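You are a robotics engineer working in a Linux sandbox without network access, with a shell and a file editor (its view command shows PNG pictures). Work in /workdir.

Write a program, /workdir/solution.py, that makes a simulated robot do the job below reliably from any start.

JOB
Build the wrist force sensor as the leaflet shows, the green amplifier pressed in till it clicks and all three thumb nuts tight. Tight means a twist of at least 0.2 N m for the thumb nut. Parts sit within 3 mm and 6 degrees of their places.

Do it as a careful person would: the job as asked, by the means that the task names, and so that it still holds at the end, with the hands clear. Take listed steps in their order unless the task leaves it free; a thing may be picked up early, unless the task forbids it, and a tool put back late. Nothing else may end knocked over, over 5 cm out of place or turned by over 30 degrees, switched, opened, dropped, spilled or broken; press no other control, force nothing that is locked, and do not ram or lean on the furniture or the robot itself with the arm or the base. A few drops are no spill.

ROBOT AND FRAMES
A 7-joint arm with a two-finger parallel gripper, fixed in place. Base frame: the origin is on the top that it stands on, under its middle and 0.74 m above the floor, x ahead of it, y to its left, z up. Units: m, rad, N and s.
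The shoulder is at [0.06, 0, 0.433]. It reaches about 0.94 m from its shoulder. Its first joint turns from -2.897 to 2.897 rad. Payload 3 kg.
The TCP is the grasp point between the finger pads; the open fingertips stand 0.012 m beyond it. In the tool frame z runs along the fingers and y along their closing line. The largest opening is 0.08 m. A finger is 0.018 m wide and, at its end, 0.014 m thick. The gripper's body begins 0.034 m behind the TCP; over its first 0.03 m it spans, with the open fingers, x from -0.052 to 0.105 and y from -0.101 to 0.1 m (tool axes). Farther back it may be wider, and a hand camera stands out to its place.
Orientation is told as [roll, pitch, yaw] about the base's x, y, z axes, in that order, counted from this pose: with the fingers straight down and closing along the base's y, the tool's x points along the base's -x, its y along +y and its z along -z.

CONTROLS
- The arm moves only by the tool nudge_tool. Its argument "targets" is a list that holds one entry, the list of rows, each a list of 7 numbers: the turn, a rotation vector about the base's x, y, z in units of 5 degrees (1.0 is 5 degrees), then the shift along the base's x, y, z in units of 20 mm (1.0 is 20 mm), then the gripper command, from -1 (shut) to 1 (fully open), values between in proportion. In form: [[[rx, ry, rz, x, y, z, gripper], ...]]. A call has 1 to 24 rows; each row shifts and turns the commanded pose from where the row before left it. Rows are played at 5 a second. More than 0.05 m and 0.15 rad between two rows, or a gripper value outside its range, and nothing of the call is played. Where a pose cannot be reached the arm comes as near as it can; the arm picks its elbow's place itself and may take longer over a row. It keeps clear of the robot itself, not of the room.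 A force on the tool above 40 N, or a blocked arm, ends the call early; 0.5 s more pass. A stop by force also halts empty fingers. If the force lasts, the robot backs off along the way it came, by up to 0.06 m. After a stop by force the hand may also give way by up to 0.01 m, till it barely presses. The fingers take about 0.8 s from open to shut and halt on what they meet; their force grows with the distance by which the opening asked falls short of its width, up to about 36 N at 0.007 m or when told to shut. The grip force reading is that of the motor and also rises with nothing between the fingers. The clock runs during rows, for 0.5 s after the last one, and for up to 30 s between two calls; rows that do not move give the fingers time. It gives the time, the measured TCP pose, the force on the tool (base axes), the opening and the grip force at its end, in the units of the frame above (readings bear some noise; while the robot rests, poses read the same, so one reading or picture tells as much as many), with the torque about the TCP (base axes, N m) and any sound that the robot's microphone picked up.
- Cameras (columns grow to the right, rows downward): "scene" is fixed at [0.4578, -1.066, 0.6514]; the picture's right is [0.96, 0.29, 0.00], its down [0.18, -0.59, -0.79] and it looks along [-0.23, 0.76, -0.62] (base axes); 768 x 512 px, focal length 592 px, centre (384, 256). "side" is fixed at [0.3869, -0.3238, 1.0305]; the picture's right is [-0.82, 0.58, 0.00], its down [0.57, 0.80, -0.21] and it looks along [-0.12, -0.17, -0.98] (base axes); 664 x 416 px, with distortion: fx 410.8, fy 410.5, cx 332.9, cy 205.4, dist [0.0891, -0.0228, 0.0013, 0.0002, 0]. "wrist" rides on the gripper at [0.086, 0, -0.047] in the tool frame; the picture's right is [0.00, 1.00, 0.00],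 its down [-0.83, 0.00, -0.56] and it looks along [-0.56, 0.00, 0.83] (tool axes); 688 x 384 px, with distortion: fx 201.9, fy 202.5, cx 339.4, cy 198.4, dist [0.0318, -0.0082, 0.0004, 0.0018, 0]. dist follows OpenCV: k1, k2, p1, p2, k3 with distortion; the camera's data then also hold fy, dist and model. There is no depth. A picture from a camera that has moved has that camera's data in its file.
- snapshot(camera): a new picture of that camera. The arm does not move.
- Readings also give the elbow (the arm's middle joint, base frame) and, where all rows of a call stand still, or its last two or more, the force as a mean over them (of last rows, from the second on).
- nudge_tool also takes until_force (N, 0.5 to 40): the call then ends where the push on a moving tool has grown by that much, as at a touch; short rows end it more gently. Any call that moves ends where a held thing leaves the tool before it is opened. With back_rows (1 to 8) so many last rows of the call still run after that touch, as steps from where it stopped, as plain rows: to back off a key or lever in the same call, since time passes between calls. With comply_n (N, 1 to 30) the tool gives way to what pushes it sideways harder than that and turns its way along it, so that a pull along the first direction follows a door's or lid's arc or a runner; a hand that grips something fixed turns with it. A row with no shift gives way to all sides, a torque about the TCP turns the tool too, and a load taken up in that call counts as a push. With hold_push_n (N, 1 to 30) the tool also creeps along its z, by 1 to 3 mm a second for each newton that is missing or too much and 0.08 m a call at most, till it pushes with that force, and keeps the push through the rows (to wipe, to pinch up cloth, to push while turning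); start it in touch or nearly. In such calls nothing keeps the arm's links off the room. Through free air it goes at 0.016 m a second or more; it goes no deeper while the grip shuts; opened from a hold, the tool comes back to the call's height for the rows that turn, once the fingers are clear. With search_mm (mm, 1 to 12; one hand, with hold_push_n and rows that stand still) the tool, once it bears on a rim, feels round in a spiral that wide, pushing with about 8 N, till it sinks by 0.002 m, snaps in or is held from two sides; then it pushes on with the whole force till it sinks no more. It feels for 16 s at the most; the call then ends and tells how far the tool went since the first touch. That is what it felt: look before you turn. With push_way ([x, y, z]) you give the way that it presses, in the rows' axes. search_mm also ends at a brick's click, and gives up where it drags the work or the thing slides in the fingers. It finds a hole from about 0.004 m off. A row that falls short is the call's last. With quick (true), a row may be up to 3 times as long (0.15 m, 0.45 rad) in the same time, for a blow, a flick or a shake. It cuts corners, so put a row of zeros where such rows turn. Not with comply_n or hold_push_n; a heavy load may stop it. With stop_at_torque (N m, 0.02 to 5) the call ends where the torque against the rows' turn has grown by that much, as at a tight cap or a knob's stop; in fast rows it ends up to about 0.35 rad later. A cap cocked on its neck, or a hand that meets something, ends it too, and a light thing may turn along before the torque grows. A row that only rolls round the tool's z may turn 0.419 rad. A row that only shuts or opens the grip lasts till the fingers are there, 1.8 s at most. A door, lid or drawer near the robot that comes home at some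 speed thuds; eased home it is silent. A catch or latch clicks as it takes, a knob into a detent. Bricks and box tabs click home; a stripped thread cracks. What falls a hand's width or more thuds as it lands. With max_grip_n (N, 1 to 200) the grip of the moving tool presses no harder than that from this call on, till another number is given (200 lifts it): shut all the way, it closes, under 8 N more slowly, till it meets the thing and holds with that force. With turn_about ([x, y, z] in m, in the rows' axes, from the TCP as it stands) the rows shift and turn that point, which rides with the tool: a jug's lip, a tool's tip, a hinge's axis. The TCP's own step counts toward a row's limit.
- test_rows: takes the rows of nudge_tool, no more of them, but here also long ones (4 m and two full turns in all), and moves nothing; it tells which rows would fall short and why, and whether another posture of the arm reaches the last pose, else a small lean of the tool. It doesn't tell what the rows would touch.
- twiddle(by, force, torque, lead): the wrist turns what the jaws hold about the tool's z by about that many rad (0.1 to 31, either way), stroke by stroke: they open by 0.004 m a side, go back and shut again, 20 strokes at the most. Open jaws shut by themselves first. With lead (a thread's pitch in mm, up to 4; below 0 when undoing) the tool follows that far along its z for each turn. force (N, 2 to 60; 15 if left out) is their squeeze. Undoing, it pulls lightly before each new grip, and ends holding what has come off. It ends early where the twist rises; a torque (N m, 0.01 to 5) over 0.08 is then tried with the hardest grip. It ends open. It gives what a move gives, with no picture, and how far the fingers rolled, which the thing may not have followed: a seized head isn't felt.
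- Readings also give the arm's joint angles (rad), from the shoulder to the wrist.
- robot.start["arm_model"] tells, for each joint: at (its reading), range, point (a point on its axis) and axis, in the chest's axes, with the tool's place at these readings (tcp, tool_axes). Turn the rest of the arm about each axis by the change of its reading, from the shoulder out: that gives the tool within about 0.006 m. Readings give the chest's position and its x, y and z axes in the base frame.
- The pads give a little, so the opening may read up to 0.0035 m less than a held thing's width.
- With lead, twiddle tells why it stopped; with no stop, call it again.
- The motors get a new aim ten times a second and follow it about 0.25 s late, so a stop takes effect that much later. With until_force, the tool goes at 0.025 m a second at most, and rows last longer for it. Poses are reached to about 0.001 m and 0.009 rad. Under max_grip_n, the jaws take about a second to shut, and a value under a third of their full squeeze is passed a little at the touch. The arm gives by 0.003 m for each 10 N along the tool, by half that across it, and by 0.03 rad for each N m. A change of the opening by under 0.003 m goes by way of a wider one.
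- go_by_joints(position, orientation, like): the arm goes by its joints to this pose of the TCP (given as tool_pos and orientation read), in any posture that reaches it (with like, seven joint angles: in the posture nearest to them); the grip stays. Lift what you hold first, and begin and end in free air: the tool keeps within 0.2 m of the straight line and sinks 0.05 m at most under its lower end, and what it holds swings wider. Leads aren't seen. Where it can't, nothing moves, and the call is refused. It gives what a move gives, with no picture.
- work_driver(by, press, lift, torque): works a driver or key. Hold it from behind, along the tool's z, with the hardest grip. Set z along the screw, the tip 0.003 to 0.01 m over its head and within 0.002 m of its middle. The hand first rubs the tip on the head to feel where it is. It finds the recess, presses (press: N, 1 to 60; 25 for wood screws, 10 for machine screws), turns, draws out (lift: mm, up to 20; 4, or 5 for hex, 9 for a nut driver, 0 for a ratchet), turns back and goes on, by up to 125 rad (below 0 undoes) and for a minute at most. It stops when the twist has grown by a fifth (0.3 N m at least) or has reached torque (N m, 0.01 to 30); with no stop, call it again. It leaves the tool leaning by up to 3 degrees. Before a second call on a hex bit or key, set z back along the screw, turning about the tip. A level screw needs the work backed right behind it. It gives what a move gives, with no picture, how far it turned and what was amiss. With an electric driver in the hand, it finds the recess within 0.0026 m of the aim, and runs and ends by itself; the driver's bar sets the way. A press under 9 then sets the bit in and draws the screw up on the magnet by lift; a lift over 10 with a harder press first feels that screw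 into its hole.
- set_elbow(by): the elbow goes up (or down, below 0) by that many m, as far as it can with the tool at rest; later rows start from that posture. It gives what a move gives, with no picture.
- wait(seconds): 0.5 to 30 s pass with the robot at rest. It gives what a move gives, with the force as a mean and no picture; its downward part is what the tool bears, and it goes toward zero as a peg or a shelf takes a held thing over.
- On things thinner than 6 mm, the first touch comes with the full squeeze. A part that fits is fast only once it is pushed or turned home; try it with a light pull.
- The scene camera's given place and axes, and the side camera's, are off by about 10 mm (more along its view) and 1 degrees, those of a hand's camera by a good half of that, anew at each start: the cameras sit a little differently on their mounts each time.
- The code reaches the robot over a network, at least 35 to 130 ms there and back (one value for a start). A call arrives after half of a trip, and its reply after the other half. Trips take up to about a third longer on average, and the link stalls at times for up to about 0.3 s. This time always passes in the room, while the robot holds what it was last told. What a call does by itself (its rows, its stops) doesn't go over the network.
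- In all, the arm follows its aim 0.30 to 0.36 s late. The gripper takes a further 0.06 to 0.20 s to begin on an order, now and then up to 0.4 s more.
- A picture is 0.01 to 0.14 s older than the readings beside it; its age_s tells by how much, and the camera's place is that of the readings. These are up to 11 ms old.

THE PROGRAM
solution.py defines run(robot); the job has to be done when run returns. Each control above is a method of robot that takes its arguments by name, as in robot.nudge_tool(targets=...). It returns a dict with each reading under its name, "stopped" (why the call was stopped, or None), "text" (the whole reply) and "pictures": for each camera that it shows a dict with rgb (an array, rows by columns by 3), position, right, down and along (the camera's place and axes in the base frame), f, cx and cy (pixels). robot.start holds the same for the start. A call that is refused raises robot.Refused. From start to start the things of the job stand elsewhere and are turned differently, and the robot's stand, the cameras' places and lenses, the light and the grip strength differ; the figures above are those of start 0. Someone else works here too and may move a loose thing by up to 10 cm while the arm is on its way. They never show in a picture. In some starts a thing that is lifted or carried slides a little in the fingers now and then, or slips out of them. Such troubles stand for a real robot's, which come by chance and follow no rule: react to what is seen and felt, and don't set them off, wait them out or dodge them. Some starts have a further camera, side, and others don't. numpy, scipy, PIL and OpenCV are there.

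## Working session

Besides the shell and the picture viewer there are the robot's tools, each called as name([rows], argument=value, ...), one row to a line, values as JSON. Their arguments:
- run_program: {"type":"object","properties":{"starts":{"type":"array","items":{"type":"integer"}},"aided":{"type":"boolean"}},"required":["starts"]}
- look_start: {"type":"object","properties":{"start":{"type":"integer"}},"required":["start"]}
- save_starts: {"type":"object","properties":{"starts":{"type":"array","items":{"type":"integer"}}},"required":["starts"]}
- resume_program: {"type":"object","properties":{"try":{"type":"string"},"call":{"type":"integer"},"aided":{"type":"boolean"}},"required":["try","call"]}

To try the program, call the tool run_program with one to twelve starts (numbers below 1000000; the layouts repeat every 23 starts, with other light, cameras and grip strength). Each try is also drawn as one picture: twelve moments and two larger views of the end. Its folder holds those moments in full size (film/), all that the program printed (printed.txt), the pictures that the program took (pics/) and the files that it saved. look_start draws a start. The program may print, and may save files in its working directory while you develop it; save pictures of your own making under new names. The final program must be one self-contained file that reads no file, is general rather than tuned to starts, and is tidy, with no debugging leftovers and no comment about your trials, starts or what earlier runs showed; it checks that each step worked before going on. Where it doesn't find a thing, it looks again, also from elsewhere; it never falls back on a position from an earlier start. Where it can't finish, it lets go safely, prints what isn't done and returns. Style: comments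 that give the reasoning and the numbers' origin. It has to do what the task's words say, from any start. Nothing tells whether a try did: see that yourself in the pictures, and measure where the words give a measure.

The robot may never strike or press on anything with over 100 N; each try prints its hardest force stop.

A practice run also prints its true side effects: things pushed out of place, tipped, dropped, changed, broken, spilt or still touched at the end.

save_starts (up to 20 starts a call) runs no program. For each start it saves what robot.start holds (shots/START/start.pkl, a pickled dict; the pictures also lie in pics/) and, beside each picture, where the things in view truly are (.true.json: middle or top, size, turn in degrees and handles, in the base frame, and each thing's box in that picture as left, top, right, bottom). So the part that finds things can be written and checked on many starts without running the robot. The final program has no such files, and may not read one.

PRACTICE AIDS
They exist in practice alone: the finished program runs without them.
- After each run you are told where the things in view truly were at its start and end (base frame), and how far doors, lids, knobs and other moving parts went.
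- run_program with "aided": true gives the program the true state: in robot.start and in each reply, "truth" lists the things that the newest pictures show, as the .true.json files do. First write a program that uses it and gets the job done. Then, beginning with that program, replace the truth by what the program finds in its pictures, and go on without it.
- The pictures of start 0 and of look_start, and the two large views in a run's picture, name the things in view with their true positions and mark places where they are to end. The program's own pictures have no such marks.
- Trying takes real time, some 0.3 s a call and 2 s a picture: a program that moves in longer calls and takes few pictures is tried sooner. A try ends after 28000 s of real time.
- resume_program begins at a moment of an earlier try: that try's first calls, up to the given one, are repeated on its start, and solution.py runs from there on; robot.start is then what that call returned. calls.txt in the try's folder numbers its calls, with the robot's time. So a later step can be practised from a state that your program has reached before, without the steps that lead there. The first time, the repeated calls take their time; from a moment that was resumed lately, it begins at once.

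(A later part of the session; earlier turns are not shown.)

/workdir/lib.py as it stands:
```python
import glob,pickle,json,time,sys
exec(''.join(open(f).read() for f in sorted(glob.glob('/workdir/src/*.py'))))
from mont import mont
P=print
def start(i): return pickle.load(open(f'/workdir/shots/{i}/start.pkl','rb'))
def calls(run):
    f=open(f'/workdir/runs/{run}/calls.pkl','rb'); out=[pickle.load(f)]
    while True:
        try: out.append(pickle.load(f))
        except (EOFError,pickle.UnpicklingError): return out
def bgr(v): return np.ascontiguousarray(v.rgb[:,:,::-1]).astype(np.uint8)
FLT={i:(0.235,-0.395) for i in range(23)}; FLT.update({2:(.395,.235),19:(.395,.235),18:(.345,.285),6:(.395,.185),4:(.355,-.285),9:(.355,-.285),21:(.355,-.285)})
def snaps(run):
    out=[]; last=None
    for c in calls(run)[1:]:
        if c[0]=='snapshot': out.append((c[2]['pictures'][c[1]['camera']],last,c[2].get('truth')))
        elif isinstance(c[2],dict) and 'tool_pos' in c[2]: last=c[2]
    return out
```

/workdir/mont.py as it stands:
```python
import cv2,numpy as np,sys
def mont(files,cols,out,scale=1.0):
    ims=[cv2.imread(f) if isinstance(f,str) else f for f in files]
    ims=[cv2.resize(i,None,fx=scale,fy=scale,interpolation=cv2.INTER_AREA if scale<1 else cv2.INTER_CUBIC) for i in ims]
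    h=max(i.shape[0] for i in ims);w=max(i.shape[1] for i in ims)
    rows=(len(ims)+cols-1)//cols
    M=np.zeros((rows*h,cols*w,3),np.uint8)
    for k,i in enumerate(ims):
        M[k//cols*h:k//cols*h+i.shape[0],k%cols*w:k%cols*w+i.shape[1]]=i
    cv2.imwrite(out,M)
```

```bash
cd /workdir && grep -h -i -E "RES.*(drop|landed|left)" runs/015_*/out.txt | cut -c1-200 | head -40; for s in 8 10 12 4 5; do echo == $s; grep -n -i "left the tool" runs/015_start$s/out.txt | cut -c1-260; done; grep -c "RES.*gripped" runs/015_*/out.txt; sed -n 1,200p runs/015_start8/solution.py >/dev/null; tail -45 runs/015_start8/solution.py
```

```text
RES DROP load cap 80.5 [ 295. -282.   27.] heard: thud
RES LANDED load cap t 86.3 rel [ -2.6   3.  127.9] tilt 0 yaw -13 w 30.0 ff 0.1 at [0.297, -0.278, 0.006] [0.0, 0.012]
RES DROP load cell 208.6 [ 339. -438.   38.] 
RES LANDED load cell t 214.2 rel [-18.4  20.1 122.5] tilt 90 yaw 144 w 29.7 ff 0.0 at [0.319, -0.421, 0.012] [-0.002, 0.027]
RES DROP amplifier 317.3 [  65. -363.  134.] heard: thud
RES LANDED amplifier t 322.5 rel [-15.4  13.8 126.5] tilt 0 yaw 106 w 29.9 ff 0.0 at [0.086, -0.362, 0.008] [0.0, 0.016]
RES DROP load cap 75.1 [ 307. -189.  138.] heard: thud
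RES LANDED load cap t 80.1 rel [ -5.3   4.8 128.2] tilt 0 yaw -77 w 30.0 ff 0.1 at [0.312, -0.183, 0.006] [0.0, 0.012]
RES DROP load cell 290.1 [  88. -404.   96.] 
RES LANDED load cell t 295.3 rel [  5.7 -29.3 122.6] tilt 0 yaw 178 w 30.0 ff 0.1 at [0.115, -0.416, 0.013] [0.0, 0.025]
RES DROP load cap 311.1 [ 358. -329.   97.] 
RES LANDED load cap t 316.3 rel [  1.2  -6.5 123.4] tilt 90 yaw 172 w 29.7 ff 0.0 at [0.365, -0.33, 0.009] [-0.002, 0.02]
RES DROP thumb nut 318.2 [ 389. -307.  135.] heard: thud
RES LANDED thumb nut t 323.3 rel [ 29.9 -48.2 126.5] tilt 180 yaw 35 w 30.2 ff 0.1 at [0.359, -0.355, 0.008] [0.0, 0.016]
== 8
314: #250 nudge 318.2 (370) [388.9, -307.3, 134.6] [0.2, 0.0, -0.2] F [0.7, -0.5, 0.1] w 0.1 q [-0.8, 0.4, 0.0, 2.5, -0.0, 0.2, -0.7] STOP stopped in row 1: the held thing left the tool; the commanded pose is now the measured one
== 10
82: #65 nudge 80.5 (133) [295.3, -281.5, 27.4] [0.1, 0.1, 15.2] F [-0.4, 0.7, -0.9] w 0.2 q [-0.9, 0.7, -0.0, 2.6, -0.1, -0.2, -1.1] STOP heard: thud stopped in row 6: the held thing left the tool; the commanded pose is now the measured one
212: #168 nudge 208.6 (270) [339.2, -438.5, 37.7] [0.1, 0.1, 89.8] F [-0.1, 0.6, 0.1] w 0.0 q [-1.0, 0.8, 0.0, 2.2, -0.1, 0.2, -2.5] STOP stopped in row 5: the held thing left the tool; the commanded pose is now the measured one
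324: #256 go_by 317.3 (384) [64.7, -362.7, 134.4] [0.0, -0.3, -38.5] F [-0.3, -0.2, 0.3] w 0.0 q [-1.6, 0.3, 0.0, 2.8, -0.0, 0.1, -0.9] STOP stopped: the held thing left the tool; the commanded pose is now the measured one
== 12
78: #62 go_by 75.1 (108) [307.3, -188.7, 138.5] [0.0, -0.3, 19.4] F [0.1, -0.8, -0.3] w 0.0 q [-0.7, 0.2, 0.0, 3.0, 0.0, 0.0, -1.0] STOP stopped: the held thing left the tool; the commanded pose is now the measured one
306: #243 nudge 290.1 (353) [88.3, -404.0, 95.6] [0.1, 0.0, 74.9] F [0.3, -0.3, 0.7] w 0.0 q [-1.5, 0.5, 0.0, 2.6, -0.0, 0.1, -2.8] STOP stopped in row 1: the held thing left the tool; the commanded pose is now the measured one
327: #259 nudge 311.1 (372) [357.5, -329.0, 97.0] [0.2, 0.0, 74.9] F [0.4, -0.9, -0.3] w 0.0 q [-0.8, 0.5, -0.0, 2.5, 0.0, 0.1, -2.1] STOP stopped in row 1: the held thing left the tool; the commanded pose is now the measured one
== 4
== 5
runs/015_start0/out.txt:0
runs/015_start1/out.txt:0
runs/015_start10/out.txt:0
runs/015_start11/out.txt:0
runs/015_start12/out.txt:0
runs/015_start13/out.txt:0
runs/015_start3/out.txt:0
runs/015_start4/out.txt:0
runs/015_start5/out.txt:0
runs/015_start7/out.txt:0
runs/015_start8/out.txt:0
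runs/015_start9/out.txt:0
        return call

NAMES={'amplifier module':AMPLIFIER,'load cell':CELL,'load cap':CAP,'housing ring':RING,'tool plate':PLATE,'preload bush':BUSH,'thumb nut':NUT}
def things(r):
    T=r['truth']
    return T['things'] if isinstance(T,dict) else T
def run(robot):
    r=_Rec(robot); B=Builder(r); a=B.arm; B.look=lambda:None
    T=things(robot.start); fl=[t for t in T if 'flange' in t['name']][0]
    bench=B.bench=Bench(np.array(fl['centre'][:2]),np.radians(fl['yaw']-90)); bench.clutter=np.zeros_like(bench.heights)
    def refresh():
        T=things(r.snapshot(camera='scene'))
        bench.parts=[Part(NAMES[t['name']],np.array(t['centre'][:2]),yaw=np.radians(t['yaw']-90)) for t in T if t['name'] in NAMES and t['tilt']<5 and t['foot_top_z'][0]<0.002]
    def inhand(kind,tag):
        T=things(r.snapshot(camera='wrist')); c=[t for t in T if NAMES.get(t['name']) is kind]
        if not c: P('RES',tag,'unseen'); return
        t=min(c,key=lambda t:np.linalg.norm(np.array(t['centre'])-a.at))
        P('RES',tag,kind.name,'t',a.reading['time'],'rel',np.round(a.axes.T@(np.array(t['centre'])-a.at)*1000,1),'tilt',t['tilt'],'yaw',round(float(wrap(np.radians(t['yaw'])-yaw_and_lean(a.axes)[0])/DEG)),'w',round(a.width*1000,1),'ff',a.reading['finger_force'],'at',t['centre'],t['foot_top_z'])
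    order=[AMPLIFIER,CELL,CAP,BUSH,NUT,RING,PLATE,CELL,CAP,BUSH,NUT,AMPLIFIER,CELL,CAP]
    for k,kind in enumerate(order):
        refresh()
        opts=[p for p in bench.parts if p.kind is kind and 0.31<polar(p.xy)[0] and apart(p.xy,bench.centre)<0.3]
        if not opts: continue
        part=opts[k%len(opts)]
        g=plan_grasp(bench,a,part,leans=[0])
        if g is None: continue
        a.set_jaw(g.opening)
        if not a.travel(g.hover,g.axes,g.joints): continue
        c=[t for t in things(r.snapshot(camera='wrist')) if NAMES.get(t['name']) is kind and apart(t['centre'],part.xy)<0.004]
        if not c: P('RES moved',kind.name); continue
        try:
            held=B.take(part,g)
            if not held: continue
            inhand(kind,'lifted')
            a.move(point(a.aim,TRAVEL_Z))
            home=a.aim.copy(); q=a.joints
            rad,b=polar(home); sg=np.sign(polar(bench.centre)[1]-b) if abs(polar(bench.centre)[1]-b)>0.6 else -np.sign(polar(bench.centre)[1]-b)
            q2=q.copy(); q2[0]+=sg*0.2; q2[6]+=0.8*np.sign(-0.8-q[6])
            a.swing(q2); inhand(kind,'swung')
            a.swing(q); a.move(home,g.axes); inhand(kind,'back')
            a.move(g.tcp+8*MM*UP,step=0.02); a.move(g.tcp-2*MM*UP,step=0.003,until_force=4); inhand(kind,'down')
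            a.set_jaw(g.opening); a.move(g.hover)
        except Dropped:
            P('RES DROP',kind.name,a.reading['time'],np.round(a.at*1000),a.heard[-40:]); a.heard=''
            a.set_jaw(0.03); a.move(point(a.aim,TRAVEL_Z)); a.call('wait',seconds=2); inhand(kind,'LANDED')
```

```bash
cd /workdir && python - <<'E'
from lib import *
C=calls('014_start31')
for n in (450,456,459,461):
    r=C[n][2]; print(n,C[n][0],{k:v for k,v in r.items() if k not in('pictures','text')}); print()
print(C[456][2]['text'])
for n,c in enumerate(C[1:],1):
    if isinstance(c[2],dict) and 'snap' in c[2].get('text','') and c[0]!='snapshot': print(n,c[0],np.round(c[1]['targets'][0],3)[[0,-1]],len(c[1]['targets'][0]),c[2]['text'])
E
grep -n -B6 -A3 "heard: snap" runs/014_start31/out.txt | head -24 | cut -c1-250; cat runs/014_start31/printed.txt; ls runs/014_start31/pics | tail -5
```

```text
450 go_by_joints {'stopped': None, 'time': 612.1, 'tool_pos': [0.2772, -0.3942, 0.1353], 'orientation': [0.0, -0.002, 0.005], 'ft_force': [-0.6, 0.3, 0.4], 'torque': [0.02, -0.01, 0.0], 'gripper_width': 0.025, 'finger_force': 33.9, 'joint angles': [-1.065, 0.375, -0.002, 2.532, 0.007, 0.232, -1.079], 'elbow': [0.1533, -0.1682, 0.6957], 'chest position': [-0.0002, -0.0, 0.4329], 'chest axes': [[1.0, 0.0, 0.0], [0.0, 1.0, 0.0], [0.0, 0.0, 1.0]]}

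456 nudge_tool {'stopped': "stopped in row 5: the force on the tool changed by as much as was asked; the commanded pose now lies on the row's line, as far along as the tool got", 'time': 618.7, 'tool_pos': [0.2772, -0.3945, 0.0923], 'orientation': [0.0, -0.002, 0.005], 'ft_force': [-0.7, 0.3, -0.1], 'torque': [0.0, 0.0, 0.03], 'gripper_width': 0.0249, 'finger_force': 33.9, 'joint angles': [-1.07, 0.513, 0.002, 2.489, 0.007, 0.14, -1.08], 'elbow': [0.1672, -0.1992, 0.6673], "joints allow a turn about the tool's z of": [4.014, -3.316], 'chest position': [-0.0002, -0.0, 0.4329], 'chest axes': [[1.0, 0.0, 0.0], [0.0, 1.0, 0.0], [0.0, 0.0, 1.0]], 'stopped in row 5': "the force on the tool changed by as much as was asked; the commanded pose now lies on the row's line, as far along as the tool got"}

459 twiddle {'stopped': None, 'time': 688.3, 'tool_pos': [0.2774, -0.3946, 0.0881], 'orientation': [-0.004, 0.01, 2.622], 'ft_force': [0.4, -0.4, -0.2], 'mean force': [0.22, -0.13, 0.15], 'torque': [0.0, 0.01, 0.02], 'gripper_width': 0.0407, 'finger_force': 0.0, 'joint angles': [-0.325, 0.663, -0.564, 2.382, 1.138, 0.379, 1.77], 'elbow': [0.2825, -0.122, 0.6399], 'chest position': [-0.0002, -0.0, 0.4329], 'chest axes': [[1.0, 0.0, 0.0], [0.0, 1.0, 0.0], [0.0, 0.0, 1.0]], 'fingers rolled': 19.373, 'strokes': 7}

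461 twiddle {'stopped': None, 'time': 816.1, 'tool_pos': [0.2776, -0.3943, 0.0842], 'orientation': [0.007, -0.011, -2.543], 'ft_force': [-0.9, 0.7, 1.3], 'mean force': [0.06, 0.25, -0.15], 'torque': [-0.02, -0.01, 0.01], 'gripper_width': 0.0389, 'finger_force': 0.0, 'joint angles': [-0.492, 0.618, -0.403, 2.402, 0.963, 0.265, 0.771], 'elbow': [0.2589, -0.145, 0.6461], 'chest position': [-0.0002, -0.0, 0.4329], 'chest axes': [[1.0, 0.0, 0.0], [0.0, 1.0, 0.0], [0.0, 0.0, 1.0]], 'fingers rolled': 8.308, 'strokes': 6}

time: 618.7
tool_pos: [0.2772, -0.3945, 0.0923]
orientation: [0.0, -0.002, 0.005]
ft_force: [-0.7, 0.3, -0.1]
torque: [0.0, 0.0, 0.03]
gripper_width: 0.0249
finger_force: 33.9
joint angles: [-1.07, 0.513, 0.002, 2.489, 0.007, 0.14, -1.08]
elbow: [0.1672, -0.1992, 0.6673]
joints allow a turn about the tool's z of: [4.014, -3.316]
chest position: [-0.0002, -0.0, 0.4329]
chest axes: [[1.0, 0.0, 0.0], [0.0, 1.0, 0.0], [0.0, 0.0, 1.0]]
stopped in row 5: the force on the tool changed by as much as was asked; the commanded pose now lies on the row's line, as far along as the tool got
59 nudge_tool [[ 0.     0.     0.     0.     0.    -0.095 -1.   ]
 [ 0.     0.     0.     0.     0.    -0.095 -1.   ]] 5 time: 87.7
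tool_pos: [0.235, -0.3946, 0.0445]
orientation: [0.002, 0.0, -0.004]
ft_force: [-3.1, -3.4, -1.9]
torque: [-0.03, -0.16, -0.04]
gripper_width: 0.0207
finger_force: 34.4
joint angles: [-1.157, 0.651, 0.0, 2.48, -0.014, 0.012, -1.14]
elbow: [0.1625, -0.2358, 0.6359]
joints allow a turn about the tool's z of: [4.189, -3.491]
chest position: [-0.0002, -0.0, 0.4329]
chest axes: [[1.0, 0.0, 0.0], [0.0, 1.0, 0.0], [0.0, 0.0, 1.0]]
heard: snap
stopped in row 4: the force on the tool changed by as much as was asked; the commanded pose now lies on the row's line, as far along as the tool got
60- #54 snap wrist
61- #55 nudge 83.9 [234.8, -394.4, 47.1] [0.0, 0.2, -0.1] F [0.1, -1.2, 0.7] w 20.7 q [-1.2, 0.6, -0.0, 2.5, -0.0, 0.0, -1.1] 
62- #56 nudge 85.1 [235.2, -394.3, 46.9] [0.0, 0.3, -0.1] F [-2.7, -1.1, 0.1] w 20.7 q [-1.1, 0.6, -0.0, 2.5, -0.0, 0.0, -1.1] 
63-RES entry amplifier [-0.3   0.04  5.8 ]
64- #57 wait 86.2 [235.2, -394.3, 46.9] [0.0, 0.3, -0.1] F [-1.96, -1.39, 0.02] w 20.7 q [-1.1, 0.6, -0.0, 2.5, -0.0, 0.0, -1.1] 
65- #58 snap wrist
66: #59 nudge 87.7 [235.0, -394.6, 44.5] [0.1, 0.0, -0.2] F [-3.1, -3.4, -1.9] w 20.7 q [-1.2, 0.7, 0.0, 2.5, -0.0, 0.0, -1.1] STOP heard: snap
67:RES down [-0.5  -0.26  3.4 ] [-3.1 -3.4 -1.9] [-0.03, -0.16, -0.04] heard: snap
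68- #60 nudge 88.9 [235.0, -394.6, 44.5] [0.1, 0.0, -0.1] F [-2.7, -2.8, 0.5] w 20.7 q [-1.2, 0.7, 0.0, 2.5, -0.0, 0.0, -1.1] STOP
69:RES down [-0.5  -0.26  3.4 ] [-2.7 -2.8  0.5] [-0.02, 0.0, -0.01] heard: snap
70- #61 nudge 90.1 [234.9, -394.6, 44.5] [0.0, -0.2, -0.2] F [-3.0, -1.7, 1.2] w 20.7 q [-1.2, 0.7, 0.0, 2.5, -0.0, 0.0, -1.1] STOP
71:RES down [-0.6  -0.26  3.4 ] [-3.  -1.7  1.2] [-0.05, -0.12, -0.01] heard: snap
72- #62 wait 91.2 [234.8, -394.6, 44.5] [0.0, -0.2, -0.2] F [-2.79, -1.69, 0.6] w 20.7 q [-1.2, 0.7, 0.0, 2.5, -0.0, 0.0, -1.1] 
73- #63 snap wrist
74- #64 nudge 93.0 [235.6, -394.5, 44.3] [0.0, -0.2, 0.3] F [-0.66, -0.35, 0.26] w 26.8 q [-1.2, 0.7, 0.0, 2.5, -0.0, 0.0, -1.1] 
--
109- #95 nudge 138.7 [255.0, -361.6, 54.4] [-0.1, 0.1, 59.9] F [0.1, -1.0, -1.0] w 6.5 q [-1.1, 0.6, -0.0, 2.6, -0.0, -0.0, -2.1] 
110- #96 nudge 139.8 [254.2, -362.0, 54.8] [-0.1, 0.1, 59.9] F [0.1, 0.6, -1.3] w 6.5 q [-1.1, 0.6, -0.0, 2.6, -0.0, -0.0, -2.1] 
111-RES entry load cell [-0.17 -0.26  7.9 ]
112- #97 wait 140.9 [254.2, -361.9, 54.8] [0.0, 0.1, 59.9] F [0.22, -0.21, -0.45] w 6.5 q [-1.1, 0.6, -0.0, 2.6, -0.0, -0.0, -2.1] 
113- #98 snap wrist
114- #99 nudge 142.9 [254.4, -362.3, 48.3] [-0.1, 0.1, 59.8] F [0.8, -0.1, 1.0] w 6.5 q [-1.1, 0.6, -0.0, 2.5, -0.0, -0.0, -2.1] STOP
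115:RES down [ 0.03 -0.56  1.4 ] [ 0.8 -0.1  1. ] [0.01, -0.01, 0.0] heard: snap
116- #100 wait 144.1 [254.4, -362.3, 48.3] [-0.1, 0.1, 59.9] F [0.1, 0.15, 0.16] w 6.5 q [-1.1, 0.6, -0.0, 2.5, -0.0, -0.0, -2.1] 
582_wrist.png
585_wrist.json
585_wrist.png
594_wrist.json
594_wrist.png
```

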